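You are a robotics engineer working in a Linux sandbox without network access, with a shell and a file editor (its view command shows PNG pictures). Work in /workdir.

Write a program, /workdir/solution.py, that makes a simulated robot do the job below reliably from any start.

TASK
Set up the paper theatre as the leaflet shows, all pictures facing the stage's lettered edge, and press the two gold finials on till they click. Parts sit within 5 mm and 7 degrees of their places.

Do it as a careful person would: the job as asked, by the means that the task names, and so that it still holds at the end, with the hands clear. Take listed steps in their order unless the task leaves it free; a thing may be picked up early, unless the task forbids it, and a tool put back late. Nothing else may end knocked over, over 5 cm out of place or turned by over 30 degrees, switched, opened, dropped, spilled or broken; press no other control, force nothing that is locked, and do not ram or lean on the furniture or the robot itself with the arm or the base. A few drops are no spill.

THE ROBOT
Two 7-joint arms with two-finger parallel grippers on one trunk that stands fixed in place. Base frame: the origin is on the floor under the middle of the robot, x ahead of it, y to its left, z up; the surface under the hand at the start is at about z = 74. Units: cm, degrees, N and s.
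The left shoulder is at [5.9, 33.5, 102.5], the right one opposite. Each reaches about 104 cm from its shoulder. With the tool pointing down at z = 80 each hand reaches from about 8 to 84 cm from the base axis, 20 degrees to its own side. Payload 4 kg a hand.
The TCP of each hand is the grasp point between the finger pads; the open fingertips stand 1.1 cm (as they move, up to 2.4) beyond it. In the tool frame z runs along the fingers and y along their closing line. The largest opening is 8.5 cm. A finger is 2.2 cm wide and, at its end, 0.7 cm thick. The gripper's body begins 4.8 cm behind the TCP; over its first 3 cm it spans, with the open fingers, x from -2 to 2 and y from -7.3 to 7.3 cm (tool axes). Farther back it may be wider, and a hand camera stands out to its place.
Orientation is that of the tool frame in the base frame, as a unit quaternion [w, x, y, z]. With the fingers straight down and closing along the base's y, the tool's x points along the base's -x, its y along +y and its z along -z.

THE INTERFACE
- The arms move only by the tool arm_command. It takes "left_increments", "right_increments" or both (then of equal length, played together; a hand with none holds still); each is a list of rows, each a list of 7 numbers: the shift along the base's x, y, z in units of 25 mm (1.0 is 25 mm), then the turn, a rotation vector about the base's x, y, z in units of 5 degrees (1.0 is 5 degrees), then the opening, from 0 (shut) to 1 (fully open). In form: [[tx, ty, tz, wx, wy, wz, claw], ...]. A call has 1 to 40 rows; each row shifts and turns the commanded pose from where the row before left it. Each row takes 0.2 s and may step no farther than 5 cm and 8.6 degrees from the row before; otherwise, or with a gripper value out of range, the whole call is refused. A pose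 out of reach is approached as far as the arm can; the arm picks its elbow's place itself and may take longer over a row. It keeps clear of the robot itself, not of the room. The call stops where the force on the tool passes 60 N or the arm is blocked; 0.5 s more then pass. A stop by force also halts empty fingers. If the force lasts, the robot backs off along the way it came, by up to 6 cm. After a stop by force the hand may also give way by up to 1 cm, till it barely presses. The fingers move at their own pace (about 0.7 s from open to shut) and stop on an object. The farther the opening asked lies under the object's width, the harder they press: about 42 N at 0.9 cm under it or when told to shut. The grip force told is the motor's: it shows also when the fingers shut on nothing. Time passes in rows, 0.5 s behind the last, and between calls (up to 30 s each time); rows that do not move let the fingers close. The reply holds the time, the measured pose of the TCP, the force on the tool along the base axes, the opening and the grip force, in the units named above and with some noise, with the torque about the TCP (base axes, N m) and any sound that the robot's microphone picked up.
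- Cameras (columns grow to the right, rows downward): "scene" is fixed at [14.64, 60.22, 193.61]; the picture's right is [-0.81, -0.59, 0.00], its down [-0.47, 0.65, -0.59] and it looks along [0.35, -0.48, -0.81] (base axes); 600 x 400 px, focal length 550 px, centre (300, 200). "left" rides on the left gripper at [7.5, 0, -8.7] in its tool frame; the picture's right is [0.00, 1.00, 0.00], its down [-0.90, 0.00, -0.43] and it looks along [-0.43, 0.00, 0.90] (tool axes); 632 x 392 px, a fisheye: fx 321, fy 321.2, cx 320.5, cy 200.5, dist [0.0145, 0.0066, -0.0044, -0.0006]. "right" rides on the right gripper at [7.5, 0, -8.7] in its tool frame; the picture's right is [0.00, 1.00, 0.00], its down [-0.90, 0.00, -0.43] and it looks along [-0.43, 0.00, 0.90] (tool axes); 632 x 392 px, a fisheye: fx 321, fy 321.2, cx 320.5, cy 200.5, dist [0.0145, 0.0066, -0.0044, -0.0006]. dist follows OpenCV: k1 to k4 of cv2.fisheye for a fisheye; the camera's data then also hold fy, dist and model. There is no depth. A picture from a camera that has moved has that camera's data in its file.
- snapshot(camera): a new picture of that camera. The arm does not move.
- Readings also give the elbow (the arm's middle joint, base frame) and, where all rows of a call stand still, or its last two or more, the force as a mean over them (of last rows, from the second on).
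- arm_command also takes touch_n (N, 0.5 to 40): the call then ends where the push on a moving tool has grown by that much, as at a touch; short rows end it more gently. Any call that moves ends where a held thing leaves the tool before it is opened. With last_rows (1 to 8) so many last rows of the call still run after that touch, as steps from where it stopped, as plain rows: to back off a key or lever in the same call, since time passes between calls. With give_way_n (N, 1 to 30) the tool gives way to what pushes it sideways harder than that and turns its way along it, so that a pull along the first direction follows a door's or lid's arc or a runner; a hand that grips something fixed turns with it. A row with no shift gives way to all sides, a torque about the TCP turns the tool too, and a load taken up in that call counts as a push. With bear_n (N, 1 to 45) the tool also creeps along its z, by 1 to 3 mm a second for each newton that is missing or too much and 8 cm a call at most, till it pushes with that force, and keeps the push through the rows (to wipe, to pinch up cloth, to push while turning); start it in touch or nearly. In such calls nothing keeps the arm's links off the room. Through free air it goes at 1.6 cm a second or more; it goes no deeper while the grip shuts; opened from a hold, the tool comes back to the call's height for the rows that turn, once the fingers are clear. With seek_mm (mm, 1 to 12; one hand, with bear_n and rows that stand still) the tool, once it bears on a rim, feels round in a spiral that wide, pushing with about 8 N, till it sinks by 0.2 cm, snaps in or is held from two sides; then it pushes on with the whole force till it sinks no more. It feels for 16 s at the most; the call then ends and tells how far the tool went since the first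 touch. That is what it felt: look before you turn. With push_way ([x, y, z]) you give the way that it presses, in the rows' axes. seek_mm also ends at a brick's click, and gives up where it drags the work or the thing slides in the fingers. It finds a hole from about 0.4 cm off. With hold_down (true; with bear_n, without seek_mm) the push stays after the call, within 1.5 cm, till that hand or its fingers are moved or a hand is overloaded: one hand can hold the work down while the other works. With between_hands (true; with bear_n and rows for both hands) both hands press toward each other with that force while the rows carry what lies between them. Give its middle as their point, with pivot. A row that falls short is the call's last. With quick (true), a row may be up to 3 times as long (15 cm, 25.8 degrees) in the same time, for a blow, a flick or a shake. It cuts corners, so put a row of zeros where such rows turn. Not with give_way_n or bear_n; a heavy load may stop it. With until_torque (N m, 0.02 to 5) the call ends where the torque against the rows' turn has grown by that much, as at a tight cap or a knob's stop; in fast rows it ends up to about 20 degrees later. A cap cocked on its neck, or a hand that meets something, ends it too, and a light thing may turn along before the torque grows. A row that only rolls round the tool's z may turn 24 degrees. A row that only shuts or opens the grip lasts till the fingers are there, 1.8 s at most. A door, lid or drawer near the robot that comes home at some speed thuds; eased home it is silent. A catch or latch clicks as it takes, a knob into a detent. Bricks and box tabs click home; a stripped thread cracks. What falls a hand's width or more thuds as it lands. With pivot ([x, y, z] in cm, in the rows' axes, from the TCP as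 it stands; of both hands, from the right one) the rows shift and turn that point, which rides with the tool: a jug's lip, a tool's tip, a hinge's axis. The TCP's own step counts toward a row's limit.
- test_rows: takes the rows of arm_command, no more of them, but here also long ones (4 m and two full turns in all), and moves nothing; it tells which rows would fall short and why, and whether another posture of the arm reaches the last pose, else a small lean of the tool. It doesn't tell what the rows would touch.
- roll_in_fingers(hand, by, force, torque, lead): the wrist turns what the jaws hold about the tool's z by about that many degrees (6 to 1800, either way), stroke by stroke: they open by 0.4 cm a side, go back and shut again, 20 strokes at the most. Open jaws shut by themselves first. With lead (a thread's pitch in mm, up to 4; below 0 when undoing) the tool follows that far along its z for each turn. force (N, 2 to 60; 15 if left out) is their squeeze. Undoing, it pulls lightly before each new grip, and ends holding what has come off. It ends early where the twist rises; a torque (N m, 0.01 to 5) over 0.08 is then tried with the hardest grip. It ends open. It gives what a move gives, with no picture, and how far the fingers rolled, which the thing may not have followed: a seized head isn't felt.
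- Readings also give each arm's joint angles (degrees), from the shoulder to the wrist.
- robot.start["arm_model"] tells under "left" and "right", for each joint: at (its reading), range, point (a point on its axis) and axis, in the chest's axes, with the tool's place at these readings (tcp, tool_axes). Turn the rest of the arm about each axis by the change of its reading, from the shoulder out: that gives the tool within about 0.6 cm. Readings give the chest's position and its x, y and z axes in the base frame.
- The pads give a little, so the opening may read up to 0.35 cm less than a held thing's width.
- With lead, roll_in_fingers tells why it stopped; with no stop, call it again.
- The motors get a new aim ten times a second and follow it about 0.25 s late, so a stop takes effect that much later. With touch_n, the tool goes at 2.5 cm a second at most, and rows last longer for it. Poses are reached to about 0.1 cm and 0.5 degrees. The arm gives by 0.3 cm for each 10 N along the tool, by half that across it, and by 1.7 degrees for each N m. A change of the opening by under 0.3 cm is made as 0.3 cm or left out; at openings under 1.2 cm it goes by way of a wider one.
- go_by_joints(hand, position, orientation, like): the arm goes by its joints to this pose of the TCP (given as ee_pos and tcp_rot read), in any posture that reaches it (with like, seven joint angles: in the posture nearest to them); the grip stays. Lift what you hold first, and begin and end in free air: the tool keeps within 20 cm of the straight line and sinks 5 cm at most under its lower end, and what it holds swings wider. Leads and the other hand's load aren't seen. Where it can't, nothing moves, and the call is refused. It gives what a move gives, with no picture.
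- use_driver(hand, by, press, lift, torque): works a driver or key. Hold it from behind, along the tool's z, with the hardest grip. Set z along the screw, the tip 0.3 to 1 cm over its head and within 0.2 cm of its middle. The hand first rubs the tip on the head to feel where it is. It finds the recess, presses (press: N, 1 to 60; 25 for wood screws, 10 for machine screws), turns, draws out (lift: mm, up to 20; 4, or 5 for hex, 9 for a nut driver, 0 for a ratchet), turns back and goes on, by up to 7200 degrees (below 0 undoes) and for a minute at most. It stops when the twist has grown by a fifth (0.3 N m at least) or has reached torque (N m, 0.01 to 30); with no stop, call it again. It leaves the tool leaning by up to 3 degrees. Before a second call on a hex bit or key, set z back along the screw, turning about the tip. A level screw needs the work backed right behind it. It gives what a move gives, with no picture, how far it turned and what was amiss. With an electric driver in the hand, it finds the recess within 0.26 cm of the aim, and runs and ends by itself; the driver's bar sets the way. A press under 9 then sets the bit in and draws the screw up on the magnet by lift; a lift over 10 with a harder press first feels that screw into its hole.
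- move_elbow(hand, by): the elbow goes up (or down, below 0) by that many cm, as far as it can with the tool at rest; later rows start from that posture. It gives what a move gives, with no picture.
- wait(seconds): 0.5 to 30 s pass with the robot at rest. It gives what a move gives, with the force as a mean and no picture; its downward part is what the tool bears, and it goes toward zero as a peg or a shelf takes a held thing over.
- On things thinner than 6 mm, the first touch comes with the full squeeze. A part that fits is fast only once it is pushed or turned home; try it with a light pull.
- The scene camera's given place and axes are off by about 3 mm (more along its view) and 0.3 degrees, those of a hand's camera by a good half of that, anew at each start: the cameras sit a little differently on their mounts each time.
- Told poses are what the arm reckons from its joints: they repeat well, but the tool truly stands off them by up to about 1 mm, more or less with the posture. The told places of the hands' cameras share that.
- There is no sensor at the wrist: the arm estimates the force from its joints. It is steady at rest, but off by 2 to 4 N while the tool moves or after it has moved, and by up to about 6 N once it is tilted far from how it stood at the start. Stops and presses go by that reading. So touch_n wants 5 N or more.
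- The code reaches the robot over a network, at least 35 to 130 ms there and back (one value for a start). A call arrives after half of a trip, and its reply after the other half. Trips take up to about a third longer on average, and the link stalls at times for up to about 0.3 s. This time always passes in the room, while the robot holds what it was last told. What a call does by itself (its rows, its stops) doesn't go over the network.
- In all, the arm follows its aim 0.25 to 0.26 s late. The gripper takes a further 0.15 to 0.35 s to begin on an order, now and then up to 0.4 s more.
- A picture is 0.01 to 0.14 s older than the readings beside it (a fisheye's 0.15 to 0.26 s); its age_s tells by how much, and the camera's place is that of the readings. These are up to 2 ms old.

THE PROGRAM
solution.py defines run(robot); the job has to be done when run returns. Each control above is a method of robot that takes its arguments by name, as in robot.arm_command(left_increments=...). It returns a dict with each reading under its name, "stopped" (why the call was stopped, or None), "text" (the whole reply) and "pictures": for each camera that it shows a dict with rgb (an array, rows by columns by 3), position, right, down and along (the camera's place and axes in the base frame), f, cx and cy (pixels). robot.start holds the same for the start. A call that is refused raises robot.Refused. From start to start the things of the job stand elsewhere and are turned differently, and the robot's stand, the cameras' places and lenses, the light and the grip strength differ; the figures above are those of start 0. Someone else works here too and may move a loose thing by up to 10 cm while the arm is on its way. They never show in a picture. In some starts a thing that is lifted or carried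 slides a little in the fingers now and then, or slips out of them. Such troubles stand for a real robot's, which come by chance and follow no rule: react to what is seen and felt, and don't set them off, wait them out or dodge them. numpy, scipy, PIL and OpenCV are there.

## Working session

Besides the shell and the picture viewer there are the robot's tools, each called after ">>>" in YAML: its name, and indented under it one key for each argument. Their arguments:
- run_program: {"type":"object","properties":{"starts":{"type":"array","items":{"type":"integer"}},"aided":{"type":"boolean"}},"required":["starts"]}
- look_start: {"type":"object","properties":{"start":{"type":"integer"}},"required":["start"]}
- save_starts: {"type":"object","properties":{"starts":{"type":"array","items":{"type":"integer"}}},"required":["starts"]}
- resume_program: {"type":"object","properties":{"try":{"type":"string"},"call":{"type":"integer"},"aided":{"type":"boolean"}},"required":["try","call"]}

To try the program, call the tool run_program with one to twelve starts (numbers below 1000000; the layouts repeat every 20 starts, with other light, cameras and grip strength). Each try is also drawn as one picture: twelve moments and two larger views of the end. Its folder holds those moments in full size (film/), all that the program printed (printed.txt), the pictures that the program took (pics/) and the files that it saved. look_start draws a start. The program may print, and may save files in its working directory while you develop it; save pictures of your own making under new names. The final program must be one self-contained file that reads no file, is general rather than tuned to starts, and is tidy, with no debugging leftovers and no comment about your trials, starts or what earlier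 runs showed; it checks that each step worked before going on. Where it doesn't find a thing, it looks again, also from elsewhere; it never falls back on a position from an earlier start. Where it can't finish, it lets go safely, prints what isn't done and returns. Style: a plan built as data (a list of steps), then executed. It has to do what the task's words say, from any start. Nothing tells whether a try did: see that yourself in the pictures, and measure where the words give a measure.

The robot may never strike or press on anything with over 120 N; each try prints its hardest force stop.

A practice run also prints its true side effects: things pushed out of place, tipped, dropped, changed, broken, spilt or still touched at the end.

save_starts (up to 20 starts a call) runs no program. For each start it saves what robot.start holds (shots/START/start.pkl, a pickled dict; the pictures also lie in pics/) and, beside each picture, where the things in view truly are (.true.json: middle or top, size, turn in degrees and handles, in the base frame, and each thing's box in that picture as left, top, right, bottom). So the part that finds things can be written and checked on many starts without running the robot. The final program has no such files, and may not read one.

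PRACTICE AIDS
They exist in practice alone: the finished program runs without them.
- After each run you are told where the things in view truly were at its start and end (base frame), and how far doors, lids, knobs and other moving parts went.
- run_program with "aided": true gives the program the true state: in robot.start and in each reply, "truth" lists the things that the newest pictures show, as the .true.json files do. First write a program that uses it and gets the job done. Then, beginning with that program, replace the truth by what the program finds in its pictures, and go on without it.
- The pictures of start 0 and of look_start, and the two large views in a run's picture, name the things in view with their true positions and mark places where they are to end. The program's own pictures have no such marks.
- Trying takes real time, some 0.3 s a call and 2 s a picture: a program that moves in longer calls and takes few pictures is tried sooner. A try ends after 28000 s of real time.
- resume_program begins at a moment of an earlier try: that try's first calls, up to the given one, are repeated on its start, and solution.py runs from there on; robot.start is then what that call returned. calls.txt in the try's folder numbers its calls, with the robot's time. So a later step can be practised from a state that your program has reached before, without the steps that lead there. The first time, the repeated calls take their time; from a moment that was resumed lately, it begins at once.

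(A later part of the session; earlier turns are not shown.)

>>> run_program:
  starts: [212,213,214,215,216,217,218,219,220,221,222,223]
  aided: false

```text
start 212: the program ran to its end; ended at 803 s after 435 calls; force stops 0; side effects: none; picture: runs/041_start212/film.png
truly, at the start (base frame, cm): theatre stage middle [57.1, -0.6, 75.5], turned 8.0 degrees; sky backdrop cut-out middle [75.8, 31.8, 82.6], turned -90.0 degrees; apple tree cut-out middle [73.4, -29.8, 80.7], turned -101.0 degrees; cottage cut-out middle [67.8, 25.3, 79.5], turned -90.0 degrees; fir tree cut-out middle [67.8, 36.3, 80.8], turned -90.0 degrees; pink flower cut-out middle [65.2, -28.1, 78.9], turned -101.0 degrees; sunflower cut-out middle [60.8, 34.9, 78.9], turned -90.0 degrees; tulip cut-out middle [60.7, 24.4, 78.8], turned -90.0 degrees; toadstool cut-out middle [53.8, 27.9, 77.2], turned -90.0 degrees; snail cut-out middle [56.9, -26.4, 77.1], turned -101.0 degrees; theatre post middle [73.2, -38.9, 83.9], turned -101.0 degrees; theatre post middle [66.4, -37.5, 83.9], turned -101.0 degrees; theatre arch middle [61.4, -44.5, 79.1], turned 169.0 degrees; gold finial middle [59.8, -31.8, 76.6], turned -59.0 degrees; gold finial middle [70.8, -27.0, 76.6], turned 144.0 degrees; slotted scenery board middle [64.8, 31.9, 74.8], turned -90.0 degrees
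truly, at the end (base frame, cm): theatre stage middle [57.1, -0.6, 75.5], turned 8.0 degrees; sky backdrop cut-out middle [56.0, 7.5, 84.0], turned 8.0 degrees; apple tree cut-out middle [49.4, 3.1, 82.1], turned 8.0 degrees; cottage cut-out middle [56.5, 3.7, 80.9], turned 8.0 degrees; fir tree cut-out middle [63.7, 4.7, 82.2], turned 8.0 degrees; pink flower cut-out middle [50.4, -1.5, 80.3], turned 8.0 degrees; sunflower cut-out middle [63.8, 0.4, 80.3], turned 8.0 degrees; tulip cut-out middle [57.1, -0.6, 80.2], turned 8.0 degrees; toadstool cut-out middle [61.9, -4.6, 78.6], turned 8.0 degrees; snail cut-out middle [53.6, -5.7, 78.5], turned 7.0 degrees; theatre post middle [45.7, -10.0, 84.3], turned -13.0 degrees; theatre post middle [70.6, -6.7, 84.3], turned -31.0 degrees; theatre arch middle [58.1, -8.3, 93.9], turned 8.0 degrees; gold finial middle [70.6, -6.7, 93.9], turned 123.0 degrees; gold finial middle [45.7, -10.0, 93.9], turned 173.0 degrees; arch parts board middle [63.0, -36.3, 75.4], turned -101.0 degrees
The theatre is set up.

start 213: the program ran to its end; ended at 951 s after 506 calls; force stops 0; side effects: none; picture: runs/041_start213/film.png
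truly, at the start (base frame, cm): theatre stage middle [64.8, 0.4, 75.5], turned 11.0 degrees; sky backdrop cut-out middle [76.0, 31.1, 82.6], turned -95.0 degrees; apple tree cut-out middle [70.4, -26.5, 80.7], turned -92.0 degrees; cottage cut-out middle [67.5, 25.3, 79.5], turned -95.0 degrees; fir tree cut-out middle [68.4, 36.2, 80.8], turned -95.0 degrees; pink flower cut-out middle [62.1, -26.2, 78.9], turned -92.0 degrees; sunflower cut-out middle [61.3, 35.3, 78.9], turned -95.0 degrees; tulip cut-out middle [60.4, 24.9, 78.8], turned -95.0 degrees; toadstool cut-out middle [53.8, 29.0, 77.2], turned -95.0 degrees; snail cut-out middle [53.6, -25.9, 77.1], turned -92.0 degrees; theatre post middle [71.8, -35.5, 83.9], turned -92.0 degrees; theatre post middle [64.8, -35.3, 83.9], turned -92.0 degrees; theatre arch middle [61.0, -43.0, 79.1], turned 178.0 degrees; gold finial middle [59.9, -16.8, 75.0], turned -159.0 degrees; gold finial middle [64.8, -27.6, 76.6], turned 149.0 degrees; arch parts board middle [61.3, -34.7, 75.4], turned -92.0 degrees
truly, at the end (base frame, cm): theatre stage middle [64.8, 0.4, 75.5], turned 11.0 degrees; sky backdrop cut-out middle [63.3, 8.5, 84.0], turned 11.0 degrees; apple tree cut-out middle [56.8, 3.7, 82.1], turned 11.0 degrees; cottage cut-out middle [63.9, 4.9, 80.9], turned 11.0 degrees; fir tree cut-out middle [71.0, 6.0, 82.2], turned 11.0 degrees; pink flower cut-out middle [58.1, -0.9, 80.3], turned 10.0 degrees; sunflower cut-out middle [71.4, 1.6, 80.3], turned 11.0 degrees; tulip cut-out middle [64.8, 0.4, 80.2], turned 10.0 degrees; toadstool cut-out middle [69.7, -3.4, 78.6], turned 11.0 degrees; snail cut-out middle [61.5, -4.9, 78.5], turned 11.0 degrees; theatre post middle [54.0, -9.6, 84.3], turned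 -29.0 degrees; theatre post middle [78.5, -5.0, 84.3], turned -9.0 degrees; theatre arch middle [66.3, -7.3, 93.9], turned 11.0 degrees; gold finial middle [78.5, -5.0, 93.9], turned -95.0 degrees; gold finial middle [54.0, -9.6, 93.9], turned -167.0 degrees; arch parts board middle [61.3, -34.7, 75.4], turned -92.0 degrees
The theatre is set up.

start 214: the program ran to its end; ended at 1546 s after 760 calls; force stops 0; side effects: none; picture: runs/041_start214/film.png
truly, at the start (base frame, cm): theatre stage middle [62.1, 2.5, 75.5], turned -87.0 degrees; sky backdrop cut-out middle [70.6, 39.0, 82.6], turned -78.0 degrees; apple tree cut-out middle [73.0, -22.9, 80.7], turned -94.0 degrees; cottage cut-out middle [64.1, 31.0, 79.5], turned -78.0 degrees; fir tree cut-out middle [61.9, 41.8, 80.8], turned -78.0 degrees; pink flower cut-out middle [64.7, -22.2, 78.9], turned -94.0 degrees; sunflower cut-out middle [55.3, 38.9, 78.9], turned -78.0 degrees; tulip cut-out middle [57.4, 28.6, 78.8], turned -78.0 degrees; toadstool cut-out middle [49.9, 30.6, 77.2], turned -78.0 degrees; snail cut-out middle [56.2, -21.6, 77.1], turned -94.0 degrees; theatre post middle [74.0, -32.0, 83.9], turned -94.0 degrees; theatre post middle [67.0, -31.5, 83.9], turned -94.0 degrees; theatre arch middle [62.9, -39.0, 79.1], turned 176.0 degrees; gold finial middle [58.8, -28.6, 76.6], turned 136.0 degrees; gold finial middle [87.3, -35.3, 75.0], turned 118.0 degrees; slotted scenery board middle [59.9, 36.8, 74.8], turned -78.0 degrees
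truly, at the end (base frame, cm): theatre stage middle [62.1, 2.5, 75.5], turned -87.0 degrees; sky backdrop cut-out middle [70.6, 2.9, 84.0], turned -87.0 degrees; apple tree cut-out middle [66.3, 9.9, 82.1], turned -87.0 degrees; cottage cut-out middle [66.4, 2.7, 80.9], turned -87.0 degrees; fir tree cut-out middle [66.8, -4.5, 82.2], turned -87.0 degrees; pink flower cut-out middle [61.7, 9.2, 80.3], turned -87.0 degrees; sunflower cut-out middle [62.5, -4.3, 80.3], turned -87.0 degrees; tulip cut-out middle [62.0, 2.5, 80.2], turned -87.0 degrees; toadstool cut-out middle [57.7, -2.0, 78.6], turned -87.0 degrees; snail cut-out middle [57.2, 6.4, 78.5], turned -87.0 degrees; theatre post middle [53.6, 14.6, 84.3], turned -26.0 degrees; theatre post middle [54.9, -10.4, 84.3], turned -66.0 degrees; theatre arch middle [54.3, 2.1, 93.9], turned -87.0 degrees; gold finial middle [54.9, -10.4, 93.9], turned 127.0 degrees; slotted scenery board middle [59.9, 36.8, 74.8], turned -78.0 degrees; arch parts board middle [63.5, -30.7, 75.4], turned -94.0 degrees
Trouble: the fir tree slipped out of the fingers.
Trouble: the fir tree is nowhere to be seen.
Trouble: the fir tree is nowhere to be seen.
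The theatre is set up.

start 215: the program ran to its end; ended at 844 s after 425 calls; force stops 0; side effects: none; picture: runs/041_start215/film.png
truly, at the start (base frame, cm): theatre stage middle [63.2, -6.1, 75.5], turned -171.0 degrees; sky backdrop cut-out middle [75.1, 24.3, 82.6], turned -94.0 degrees; apple tree cut-out middle [73.9, -29.5, 80.7], turned -89.0 degrees; cottage cut-out middle [66.7, 18.4, 79.5], turned -94.0 degrees; fir tree cut-out middle [67.4, 29.4, 80.8], turned -94.0 degrees; pink flower cut-out middle [65.6, -29.7, 78.9], turned -89.0 degrees; sunflower cut-out middle [60.3, 28.4, 78.9], turned -94.0 degrees; tulip cut-out middle [59.6, 17.9, 78.8], turned -94.0 degrees; toadstool cut-out middle [52.9, 21.9, 77.2], turned -94.0 degrees; snail cut-out middle [57.1, -29.8, 77.1], turned -89.0 degrees; theatre post middle [75.7, -38.5, 83.9], turned -89.0 degrees; theatre post middle [68.7, -38.6, 83.9], turned -89.0 degrees; theatre arch middle [65.3, -46.5, 79.1], turned -179.0 degrees; gold finial middle [79.2, -37.7, 76.6], turned -106.0 degrees; gold finial middle [51.8, -37.4, 76.6], turned -10.0 degrees
truly, at the end (base frame, cm): theatre stage middle [63.2, -6.1, 75.5], turned -171.0 degrees; sky backdrop cut-out middle [64.4, -14.1, 84.0], turned -171.0 degrees; apple tree cut-out middle [70.9, -9.2, 82.1], turned -171.0 degrees; cottage cut-out middle [63.8, -10.4, 80.9], turned -171.0 degrees; fir tree cut-out middle [56.7, -11.3, 82.2], turned -171.0 degrees; pink flower cut-out middle [69.9, -5.0, 80.3], turned -171.0 degrees; sunflower cut-out middle [56.4, -7.1, 80.3], turned -171.0 degrees; tulip cut-out middle [63.1, -6.0, 80.2], turned -171.0 degrees; toadstool cut-out middle [58.4, -2.2, 78.6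], turned -171.0 degrees; snail cut-out middle [66.6, -0.8, 78.5], turned -171.0 degrees; theatre post middle [74.3, 3.6, 84.3], turned -51.0 degrees; theatre post middle [49.6, -0.3, 84.3], turned -12.0 degrees; theatre arch middle [62.0, 1.7, 93.9], turned -171.0 degrees; gold finial middle [74.3, 3.6, 93.9], turned -146.0 degrees; gold finial middle [49.6, -0.3, 93.9], turned -151.0 degrees; arch parts board middle [65.3, -38.2, 75.4], turned -89.0 degrees
The theatre is set up.

start 216: the program ran to its end; ended at 667 s after 396 calls; force stops 0; side effects: none; picture: runs/041_start216/film.png
truly, at the start (base frame, cm): theatre stage middle [61.0, -2.3, 75.5], turned -88.0 degrees; sky backdrop cut-out middle [72.7, 33.1, 82.6], turned -91.0 degrees; apple tree cut-out middle [69.3, -25.1, 80.7], turned -80.0 degrees; cottage cut-out middle [64.6, 26.8, 79.5], turned -91.0 degrees; fir tree cut-out middle [64.8, 37.8, 80.8], turned -91.0 degrees; pink flower cut-out middle [61.1, -26.5, 78.9], turned -80.0 degrees; sunflower cut-out middle [57.8, 36.4, 78.9], turned -91.0 degrees; tulip cut-out middle [57.6, 25.9, 78.8], turned -91.0 degrees; toadstool cut-out middle [50.7, 29.5, 77.2], turned -91.0 degrees; snail cut-out middle [52.8, -27.9, 77.1], turned -80.0 degrees; theatre post middle [72.5, -33.7, 83.9], turned -80.0 degrees; theatre post middle [65.6, -34.8, 83.9], turned -80.0 degrees; theatre arch middle [63.5, -43.1, 79.1], turned -170.0 degrees; gold finial middle [64.5, -23.2, 76.6], turned 77.0 degrees; gold finial middle [49.2, -24.6, 76.6], turned 157.0 degrees; slotted scenery board middle [61.7, 33.3, 74.8], turned -91.0 degrees
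truly, at the end (base frame, cm): theatre stage middle [61.0, -2.3, 75.5], turned -88.0 degrees; sky backdrop cut-out middle [69.2, -2.0, 84.0], turned -88.0 degrees; apple tree cut-out middle [65.4, 5.0, 82.1], turned -88.0 degrees; cottage cut-out middle [65.4, -2.1, 80.9], turned -88.0 degrees; fir tree cut-out middle [65.6, -9.3, 82.2], turned -88.0 degrees; pink flower cut-out middle [60.8, 4.5, 80.3], turned -88.0 degrees; sunflower cut-out middle [61.2, -9.1, 80.3], turned -88.0 degrees; tulip cut-out middle [61.0, -2.2, 80.2], turned -88.0 degrees; toadstool cut-out middle [56.6, -6.7, 78.6], turned -88.0 degrees; snail cut-out middle [56.2, 1.7, 78.5], turned -88.0 degrees; theatre post middle [52.7, 9.9, 84.3], turned -8.0 degrees; theatre post middle [53.6, -15.1, 84.3], turned -50.0 degrees; theatre arch middle [53.2, -2.6, 93.9], turned -88.0 degrees; gold finial middle [52.7, 9.9, 93.9], turned 129.0 degrees; gold finial middle [53.6, -15.1, 93.9], turned -73.0 degrees; slotted scenery board middle [61.7, 33.3, 74.8], turned -91.0 degrees
The theatre is set up.

start 217: the program ran to its end; ended at 887 s after 439 calls; force stops 0; side effects: none; picture: runs/041_start217/film.png
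truly, at the start (base frame, cm): theatre stage middle [63.8, 1.8, 75.5], turned -6.0 degrees; sky backdrop cut-out middle [75.1, 30.8, 82.6], turned -92.0 degrees; apple tree cut-out middle [68.9, -22.8, 80.7], turned -79.0 degrees; cottage cut-out middle [66.9, 24.5, 79.5], turned -92.0 degrees; fir tree cut-out middle [67.3, 35.5, 80.8], turned -92.0 degrees; pink flower cut-out middle [60.7, -24.4, 78.9], turned -79.0 degrees; sunflower cut-out middle [60.2, 34.2, 78.9], turned -92.0 degrees; tulip cut-out middle [59.9, 23.7, 78.8], turned -92.0 degrees; toadstool cut-out middle [53.0, 27.4, 77.2], turned -92.0 degrees; snail cut-out middle [52.4, -26.1, 77.1], turned -79.0 degrees; theatre post middle [72.3, -31.4, 83.9], turned -79.0 degrees; theatre post middle [65.4, -32.7, 83.9], turned -79.0 degrees; theatre arch middle [63.5, -41.0, 79.1], turned -169.0 degrees; gold finial middle [66.2, -24.5, 76.6], turned 169.0 degrees; gold finial middle [67.4, -44.1, 76.6], turned 164.0 degrees; arch parts board middle [61.9, -32.9, 75.4], turned -79.0 degrees
truly, at the end (base frame, cm): theatre stage middle [63.8, 1.8, 75.5], turned -6.0 degrees; sky backdrop cut-out middle [64.6, 9.9, 84.0], turned -6.0 degrees; apple tree cut-out middle [57.1, 7.1, 82.1], turned -6.0 degrees; cottage cut-out middle [64.3, 6.1, 80.9], turned -6.0 degrees; fir tree cut-out middle [71.5, 5.6, 82.2], turned -6.0 degrees; pink flower cut-out middle [57.0, 2.3, 80.3], turned -6.0 degrees; sunflower cut-out middle [70.5, 1.1, 80.3], turned -6.0 degrees; tulip cut-out middle [63.8, 1.8, 80.2], turned -6.0 degrees; toadstool cut-out middle [67.5, -3.2, 78.6], turned -6.0 degrees; snail cut-out middle [59.1, -2.4, 78.5], turned -6.0 degrees; theatre post middle [50.5, -4.7, 84.3], turned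 -64.0 degrees; theatre post middle [75.4, -7.3, 84.3], turned -148.0 degrees; theatre arch middle [63.0, -6.0, 93.9], turned -6.0 degrees; gold finial middle [75.4, -7.3, 93.9], turned 87.0 degrees; gold finial middle [50.5, -4.7, 93.9], turned 113.0 degrees; arch parts board middle [61.9, -32.9, 75.4], turned -79.0 degrees
Trouble: the first finial has moved.
The theatre is set up.

start 218: the program ran to its end; ended at 894 s after 480 calls; force stops 0; side effects: none; picture: runs/041_start218/film.png
truly, at the start (base frame, cm): theatre stage middle [55.4, -2.8, 75.5], turned -16.0 degrees; sky backdrop cut-out middle [72.5, 32.0, 82.6], turned -82.0 degrees; apple tree cut-out middle [74.2, -24.1, 80.7], turned -90.0 degrees; cottage cut-out middle [65.5, 24.4, 79.5], turned -82.0 degrees; fir tree cut-out middle [64.0, 35.3, 80.8], turned -82.0 degrees; pink flower cut-out middle [65.8, -24.0, 78.9], turned -90.0 degrees; sunflower cut-out middle [57.2, 32.9, 78.9], turned -82.0 degrees; tulip cut-out middle [58.7, 22.5, 78.8], turned -82.0 degrees; toadstool cut-out middle [51.3, 25.0, 77.2], turned -82.0 degrees; snail cut-out middle [57.3, -24.0, 77.1], turned -90.0 degrees; theatre post middle [75.8, -33.1, 83.9], turned -90.0 degrees; theatre post middle [68.8, -33.1, 83.9], turned -90.0 degrees; theatre arch middle [65.3, -40.8, 79.1], turned 180.0 degrees; gold finial middle [47.0, -29.0, 75.0], turned 125.0 degrees; gold finial middle [56.6, -29.6, 76.6], turned -170.0 degrees; slotted scenery board middle [61.6, 30.5, 74.8], turned -82.0 degrees
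truly, at the end (base frame, cm): theatre stage middle [55.4, -2.8, 75.5], turned -16.0 degrees; sky backdrop cut-out middle [57.7, 5.0, 84.0], turned -16.0 degrees; apple tree cut-out middle [49.8, 3.6, 82.1], turned -16.0 degrees; cottage cut-out middle [56.6, 1.4, 80.9], turned -16.0 degrees; fir tree cut-out middle [63.6, -0.4, 82.2], turned -16.0 degrees; pink flower cut-out middle [48.8, -1.0, 80.3], turned -16.0 degrees; sunflower cut-out middle [61.9, -4.8, 80.3], turned -16.0 degrees; tulip cut-out middle [55.4, -2.9, 80.2], turned -16.0 degrees; toadstool cut-out middle [58.1, -8.4, 78.6], turned -16.0 degrees; snail cut-out middle [50.1, -6.1, 78.5], turned -16.0 degrees; theatre post middle [41.2, -6.9, 84.3], turned -15.0 degrees; theatre post middle [65.2, -13.9, 84.3], turned -75.0 degrees; theatre arch middle [53.3, -10.4, 93.9], turned -16.0 degrees; gold finial middle [41.2, -6.9, 93.9], turned 1.0 degrees; gold finial middle [65.2, -13.9, 93.9], turned 104.0 degrees; slotted scenery board middle [61.6, 30.4, 74.8], turned -82.0 degrees
The theatre is set up.

start 219: the program ran to its end; ended at 702 s after 393 calls; force stops 0; side effects: none; picture: runs/041_start219/film.png
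truly, at the start (base frame, cm): theatre stage middle [62.2, -2.4, 75.5], turned -96.0 degrees; sky backdrop cut-out middle [74.1, 30.7, 82.6], turned -95.0 degrees; apple tree cut-out middle [75.6, -28.7, 80.7], turned -89.0 degrees; cottage cut-out middle [65.5, 25.0, 79.5], turned -95.0 degrees; fir tree cut-out middle [66.6, 36.0, 80.8], turned -95.0 degrees; pink flower cut-out middle [67.3, -28.9, 78.9], turned -89.0 degrees; sunflower cut-out middle [59.5, 35.1, 78.9], turned -95.0 degrees; tulip cut-out middle [58.5, 24.7, 78.8], turned -95.0 degrees; toadstool cut-out middle [51.8, 28.8, 77.2], turned -95.0 degrees; snail cut-out middle [58.8, -29.1, 77.1], turned -89.0 degrees; theatre post middle [77.5, -37.7, 83.9], turned -89.0 degrees; theatre post middle [70.5, -37.8, 83.9], turned -89.0 degrees; theatre arch middle [67.2, -45.7, 79.1], turned -179.0 degrees; gold finial middle [55.5, -28.8, 76.6], turned -47.0 degrees; gold finial middle [66.9, -38.5, 76.6], turned -179.0 degrees; arch parts board middle [67.0, -37.4, 75.4], turned -89.0 degrees
truly, at the end (base frame, cm): theatre stage middle [62.2, -2.4, 75.5], turned -96.0 degrees; sky backdrop cut-out middle [70.3, -3.1, 84.0], turned -96.0 degrees; apple tree cut-out middle [67.4, 4.4, 82.1], turned -96.0 degrees; cottage cut-out middle [66.3, -2.7, 80.9], turned -96.0 degrees; fir tree cut-out middle [65.8, -10.0, 82.2], turned -96.0 degrees; pink flower cut-out middle [62.8, 4.4, 80.3], turned -96.0 degrees; sunflower cut-out middle [61.5, -9.1, 80.3], turned -96.0 degrees; tulip cut-out middle [62.1, -2.3, 80.2], turned -95.0 degrees; toadstool cut-out middle [57.1, -6.1, 78.6], turned -95.0 degrees; snail cut-out middle [57.9, 2.2, 78.5], turned -95.0 degrees; theatre post middle [55.5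, 10.8, 84.3], turned -15.0 degrees; theatre post middle [53.1, -14.1, 84.3], turned -98.0 degrees; theatre arch middle [54.4, -1.7, 93.9], turned -95.0 degrees; gold finial middle [55.5, 10.8, 93.9], turned 10.0 degrees; gold finial middle [53.1, -14.1, 93.9], turned -66.0 degrees; slotted scenery board middle [63.2, 31.8, 74.8], turned -95.0 degrees
The theatre is set up.

start 220: the program ran to its end; ended at 2416 s after 1244 calls; force stops 0; side effects: none; picture: runs/041_start220/film.png
truly, at the start (base frame, cm): theatre stage middle [62.5, -2.3, 75.5], turned 176.0 degrees; sky backdrop cut-out middle [72.8, 27.1, 82.6], turned -86.0 degrees; apple tree cut-out middle [73.6, -29.8, 80.7], turned -109.0 degrees; cottage cut-out middle [65.3, 20.0, 79.5], turned -86.0 degrees; fir tree cut-out middle [64.5, 30.9, 80.8], turned -86.0 degrees; pink flower cut-out middle [65.8, -27.0, 78.9], turned -109.0 degrees; sunflower cut-out middle [57.6, 28.9, 78.9], turned -86.0 degrees; tulip cut-out middle [58.4, 18.4, 78.8], turned -86.0 degrees; toadstool cut-out middle [51.2, 21.4, 77.2], turned -86.0 degrees; snail cut-out middle [57.8, -24.2, 77.1], turned -109.0 degrees; theatre post middle [72.2, -38.8, 83.9], turned -109.0 degrees; theatre post middle [65.6, -36.5, 83.9], turned -109.0 degrees; theatre arch middle [59.7, -42.7, 79.1], turned 161.0 degrees; gold finial middle [78.1, -31.7, 76.6], turned -38.0 degrees; gold finial middle [66.3, -52.6, 75.2], turned -74.0 degrees; slotted scenery board middle [61.8, 26.2, 74.8], turned -86.0 degrees
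truly, at the end (base frame, cm): theatre stage middle [62.5, -2.2, 75.5], turned 176.0 degrees; sky backdrop cut-out middle [61.9, -10.7, 84.0], turned 176.0 degrees; apple tree cut-out middle [69.4, -7.3, 82.1], turned 176.0 degrees; cottage cut-out middle [62.3, -6.6, 80.9], turned 176.0 degrees; fir tree cut-out middle [55.1, -6.1, 82.2], turned 176.0 degrees; pink flower cut-out middle [69.3, -2.6, 80.3], turned 176.0 degrees; sunflower cut-out middle [55.7, -2.0, 80.3], turned 176.0 degrees; tulip cut-out middle [62.5, -2.2, 80.2], turned 176.0 degrees; toadstool cut-out middle [58.6, 2.6, 78.6], turned 177.0 degrees; snail cut-out middle [66.9, 2.1, 78.5], turned 176.0 degrees; theatre post middle [75.4, 4.8, 84.3], turned -22.0 degrees; theatre post middle [50.5, 6.4, 84.3], turned -20.0 degrees; theatre arch middle [63.0, 5.6, 93.9], turned 176.0 degrees; gold finial middle [75.5, 4.8, 93.9], turned -177.0 degrees; gold finial middle [50.5, 6.4, 93.9], turned 121.0 degrees; arch parts board middle [62.5, -34.9, 75.4], turned -109.0 degrees
Trouble: the second post won't go into its place.
Trouble: the second post won't go into its place.
Trouble: the second post slipped out of the fingers.
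Trouble: the left arm fell short.
Trouble: the second post isn't seen in its place.
Trouble: the first finial slipped out of the fingers.
Trouble: the first finial slipped out of the fingers.
Trouble: the fir tree isn't seen in its place.
Trouble: the fir tree isn't seen in its place.
Trouble: the fir tree isn't seen in its place.
Trouble: the toadstool isn't seen in its place.
Trouble: the toadstool isn't seen in its place.
Trouble: the toadstool isn't seen in its place.
Not done: check the theatre.

start 221: the program ran to its end; ended at 831 s after 437 calls; force stops 0; side effects: none; picture: runs/041_start221/film.png
truly, at the start (base frame, cm): theatre stage middle [61.8, 0.5, 75.5], turned 12.0 degrees; sky backdrop cut-out middle [73.6, 32.2, 82.6], turned -97.0 degrees; apple tree cut-out middle [70.7, -27.6, 80.7], turned -87.0 degrees; cottage cut-out middle [64.9, 26.7, 79.5], turned -97.0 degrees; fir tree cut-out middle [66.2, 37.6, 80.8], turned -97.0 degrees; pink flower cut-out middle [62.3, -28.0, 78.9], turned -87.0 degrees; sunflower cut-out middle [59.1, 37.0, 78.9], turned -97.0 degrees; tulip cut-out middle [57.8, 26.6, 78.8], turned -97.0 degrees; toadstool cut-out middle [51.3, 30.9, 77.2], turned -97.0 degrees; snail cut-out middle [53.9, -28.5, 77.1], turned -87.0 degrees; theatre post middle [72.8, -36.4, 83.9], turned -87.0 degrees; theatre post middle [65.9, -36.8, 83.9], turned -87.0 degrees; theatre arch middle [62.8, -44.8, 79.1], turned -177.0 degrees; gold finial middle [50.8, -26.4, 76.6], turned -16.0 degrees; gold finial middle [71.8, -18.7, 75.0], turned 7.0 degrees; arch parts board middle [62.3, -36.5, 75.4], turned -87.0 degrees
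truly, at the end (base frame, cm): theatre stage middle [61.8, 0.5, 75.5], turned 12.0 degrees; sky backdrop cut-out middle [60.2, 8.4, 84.0], turned 12.0 degrees; apple tree cut-out middle [53.9, 3.5, 82.1], turned 12.0 degrees; cottage cut-out middle [60.9, 4.7, 80.9], turned 12.0 degrees; fir tree cut-out middle [68.0, 6.0, 82.2], turned 12.0 degrees; pink flower cut-out middle [55.2, -1.0, 80.3], turned 12.0 degrees; sunflower cut-out middle [68.5, 1.8, 80.3], turned 12.0 degrees; tulip cut-out middle [61.8, 0.4, 80.2], turned 12.0 degrees; toadstool cut-out middle [66.9, -3.2, 78.6], turned 12.0 degrees; snail cut-out middle [58.7, -4.9, 78.5], turned 12.0 degrees; theatre post middle [51.2, -9.7, 84.3], turned -8.0 degrees; theatre post middle [75.7, -4.7, 84.3], turned -149.0 degrees; theatre arch middle [63.5, -7.2, 93.9], turned 12.0 degrees; gold finial middle [51.2, -9.7, 93.9], turned -136.0 degrees; gold finial middle [75.6, -4.7, 93.9], turned -170.0 degrees; arch parts board middle [62.4, -36.5, 75.4], turned -87.0 degrees
The theatre is set up.

start 222: the program ran to its end; ended at 1001 s after 487 calls; force stops 0; side effects: none; picture: runs/041_start222/film.png
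truly, at the start (base frame, cm): theatre stage middle [62.3, -3.3, 75.5], turned 13.0 degrees; sky backdrop cut-out middle [74.0, 28.2, 82.6], turned -83.0 degrees; apple tree cut-out middle [70.1, -27.0, 80.7], turned -91.0 degrees; cottage cut-out middle [66.8, 20.8, 79.5], turned -83.0 degrees; fir tree cut-out middle [65.5, 31.7, 80.8], turned -83.0 degrees; pink flower cut-out middle [61.8, -26.9, 78.9], turned -91.0 degrees; sunflower cut-out middle [58.7, 29.4, 78.9], turned -83.0 degrees; tulip cut-out middle [60.0, 19.0, 78.8], turned -83.0 degrees; toadstool cut-out middle [52.6, 21.6, 77.2], turned -83.0 degrees; snail cut-out middle [53.3, -26.8, 77.1], turned -91.0 degrees; theatre post middle [71.6, -36.1, 83.9], turned -91.0 degrees; theatre post middle [64.6, -36.0, 83.9], turned -91.0 degrees; theatre arch middle [61.0, -43.7, 79.1], turned 179.0 degrees; gold finial middle [49.8, -37.2, 76.6], turned 46.0 degrees; gold finial middle [65.1, -24.6, 76.6], turned -16.0 degrees; arch parts board middle [61.1, -35.4, 75.4], turned -91.0 degrees
truly, at the end (base frame, cm): theatre stage middle [62.3, -3.3, 75.5], turned 13.0 degrees; sky backdrop cut-out middle [60.5, 4.6, 84.0], turned 13.0 degrees; apple tree cut-out middle [54.2, -0.5, 82.1], turned 13.0 degrees; cottage cut-out middle [61.3, 1.1, 80.9], turned 13.0 degrees; fir tree cut-out middle [68.3, 2.6, 82.2], turned 13.0 degrees; pink flower cut-out middle [55.7, -5.0, 80.3], turned 13.0 degrees; sunflower cut-out middle [69.0, -1.8, 80.3], turned 13.0 degrees; tulip cut-out middle [62.4, -3.4, 80.2], turned 13.0 degrees; toadstool cut-out middle [67.5, -6.9, 78.6], turned 14.0 degrees; snail cut-out middle [59.3, -8.8, 78.5], turned 14.0 degrees; theatre post middle [52.0, -13.9, 84.3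], turned -27.0 degrees; theatre post middle [76.3, -8.0, 84.3], turned 54.0 degrees; theatre arch middle [64.2, -11.0, 93.9], turned 13.0 degrees; gold finial middle [52.0, -13.9, 93.9], turned -150.0 degrees; gold finial middle [76.3, -8.1, 93.9], turned 149.0 degrees; arch parts board middle [61.0, -35.4, 75.4], turned -91.0 degrees
Trouble: the first finial slipped out of the fingers.
The theatre is set up.

start 223: the program ran to its end; ended at 778 s after 428 calls; force stops 0; side effects: none; picture: runs/041_start223/film.png
truly, at the start (base frame, cm): theatre stage middle [56.0, -0.8, 75.5], turned -153.0 degrees; sky backdrop cut-out middle [75.2, 31.9, 82.6], turned -88.0 degrees; apple tree cut-out middle [74.1, -24.0, 80.7], turned -90.0 degrees; cottage cut-out middle [67.4, 25.1, 79.5], turned -88.0 degrees; fir tree cut-out middle [67.0, 36.1, 80.8], turned -88.0 degrees; pink flower cut-out middle [65.8, -24.0, 78.9], turned -90.0 degrees; sunflower cut-out middle [60.1, 34.4, 78.9], turned -88.0 degrees; tulip cut-out middle [60.4, 23.9, 78.8], turned -88.0 degrees; toadstool cut-out middle [53.3, 27.2, 77.2], turned -88.0 degrees; snail cut-out middle [57.3, -24.0, 77.1], turned -90.0 degrees; theatre post middle [75.8, -33.0, 83.9], turned -90.0 degrees; theatre post middle [68.8, -33.0, 83.9], turned -90.0 degrees; theatre arch middle [65.3, -40.8, 79.1], turned 180.0 degrees; gold finial middle [50.9, -22.2, 76.6], turned 152.0 degrees; gold finial middle [57.0, -34.9, 76.6], turned 64.0 degrees; arch parts board middle [65.3, -32.5, 75.4], turned -90.0 degrees
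truly, at the end (base frame, cm): theatre stage middle [56.0, -0.8, 75.5], turned -153.0 degrees; sky backdrop cut-out middle [59.7, -8.1, 84.0], turned -153.0 degrees; apple tree cut-out middle [64.6, -1.6, 82.1], turned -153.0 degrees; cottage cut-out middle [58.1, -4.9, 80.9], turned -153.0 degrees; fir tree cut-out middle [51.6, -8.2, 82.2], turned -153.0 degrees; pink flower cut-out middle [62.1, 2.3, 80.3], turned -153.0 degrees; sunflower cut-out middle [50.0, -4.1, 80.3], turned -153.0 degrees; tulip cut-out middle [56.0, -0.8, 80.2], turned -153.0 degrees; toadstool cut-out middle [50.1, 1.4, 78.6], turned -152.0 degrees; snail cut-out middle [57.6, 5.2, 78.5], turned -153.0 degrees; theatre post middle [63.5, 11.9, 84.3], turned -33.0 degrees; theatre post middle [41.3, 0.4, 84.3], turned -74.0 degrees; theatre arch middle [52.4, 6.2, 93.9], turned -153.0 degrees; gold finial middle [41.3, 0.4, 93.9], turned -138.0 degrees; gold finial middle [63.5, 11.9, 93.9], turned -92.0 degrees; slotted scenery board middle [64.1, 31.5, 74.8], turned -88.0 degrees
The theatre is set up.
```

```bash
cd /workdir && cat tmp/ends.py && head -c 1500 tmp/035.txt; ls runs/041_start214 runs/041_start220; ls runs/041_start214/film
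```

```text
"""ends.py file: lines 'start: stage x y yaw | backdrop x y yaw | ...' in the order of the truth line"""
import sys,numpy as np
P=[('backdrop',0,8.15),('apple',-7.2,4.35),('cottage',0,4.35),('fir',7.2,4.35),('pink',-6.8,-.05),('sun',6.8,-.05),('tulip',0,-.05),('toad',4.2,-4.65),('snail',-4.2,-4.65),('post',12.5,-7.85),('post',12.5,-7.85),('arch',0,-7.85),('finial',12.5,-7.85),('finial',12.5,-7.85)]
for l in open(sys.argv[1]):
    k,r=l.split(':'); r=[list(map(float,t.split())) for t in r.split('|')]
    (x,y,a),out=r[0],[]; c,s=np.cos(np.radians(a)),np.sin(np.radians(a))
    for (n,px,py),q in zip(P,r[1:]):
        lx,ly=c*(q[0]-x)+s*(q[1]-y),-s*(q[0]-x)+c*(q[1]-y)
        if n in('post','finial'): lx=abs(lx)
        out.append((np.hypot(lx-px,ly-py),n,round(lx-px,2),round(ly-py,2)))
    out.sort(reverse=True); print(k,'; '.join(f'{n} {10*d:.1f} mm ({a},{b})' for d,n,a,b in out[:3]))
200: 62.5 -2.2 176|61.9 -10.4|69.3 -7.3|62.3 -6.6|55.1 -6.1|69.3 -2.6|55.7 -1.8|62.5 -2.2|58.6 2.7|67.0 2.1|75.4 4.8|50.5 6.4|63.0 5.6|75.5 4.8|50.4 6.4
201: 61.8 0.5 12|60.3 8.1|53.9 3.6|61.0 4.8|68.1 6.0|55.1 -1.0|68.4 2.0|61.8 0.4|66.9 -3.2|58.7 -4.9|51.2 -9.7|75.6 -4.7|63.4 -7.2|75.6 -4.7|51.2 -9.7
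202: 62.3 -3.3 13|60.4 4.6|54.4 -0.8|61.3 0.9|68.3 2.4|55.7 -4.9|69.0 -1.8|62.3 -3.4|67.5 -6.9|59.4 -8.8|52.0 -13.9|76.3 -8.0|64.1 -10.9|76.3 -8.1|52.0 -13.9
203: 56.0 -0.8 -153|59.8 -8.4|64.4 -1.4|58.0 -4.6|51.6 -8.0|62.1 2.4|50.0 -3.9|56.0 -0.8|50.1 1.4|57.5 5.2|63.5 11.9|41.3 0.5|52.4 6.2|63.6 11.9|41.3 0.4
204: 62.8 3.2 162|60.2 -4.5|68.2 -3.5|61.3 -1.1|54.5 1.4|69.3 1.1|56.2 5.2|62.8 3.3|60.2 8.9|68.2 6.3|77.1 6.7|53.3 14.6|65.2 10.6|77.1 6.7|53.3 14.6
205: 55.3 -0.9 18|52.9 6.5|47.1 1.1|53.9 3.2|60.7 5.7|48.9 -3.0|61.7 1.3|55.3 -1.0|60.7 -4.1|52.7 -6.6|45.7 -12.2|69.6 -4.6|57.7 -8.4|45.7 -12.2|69.6 -4.6
206: 59.2 -0.3 95|51.1 -1.1|55.3 -7.9|54.9 -0.8|54.3 6.4|59.9 -7.1|58.5 6.4|59.3 -0.3|63.5 4.2|64.2 -4.0|68.2 -12.1|65.9 12.8|67.1 0.4|65.9 12.8|68.1 -12.0
207: 63.3 -1.9 -97|71.4 -2.9|68.8 4.6|67.7 -2.5|66.8 -9.6|64.1 4.8|62.4 -8.7|63.3 -1.9|58.2 -5.6|59.2 2.8|57.1 11.4|54.0 -13.4|55.5 -1.0|57.1 11.5|54.0 -13.5
208: 62.4 -1.9 -12|64.1 6.1|56.2 4.1|63.2 2.3|70.3 0.9|55.7 -0.6|69.0 -3.3|62.3 -1.9|65.5 -7.3|57.3 -5.6|48.5 -7.0|73.0 -12.1|60.8 -9.6|73.0 -12.1|48.5 -7.0
210: 60.2 -2.5 1|60.0 5.7|52.9 2.0|60.1 1.9|67.3 2.0|53.4 -2.6|67.0 -2.2|60.2 -2.5|64.5 -7.0|56.2 -7.2|47.9 runs/041_start214:
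calls.txt
film
film.png
pics
printed.txt
solution.py

runs/041_start220:
calls.txt
film
film.png
pics
printed.txt
solution.py
00_0s.png
01_37s.png
02_84s.png
03_125s.png
04_245s.png
05_369s.png
06_510s.png
07_701s.png
08_967s.png
09_1133s.png
10_1325s.png
11_1546s.png
```

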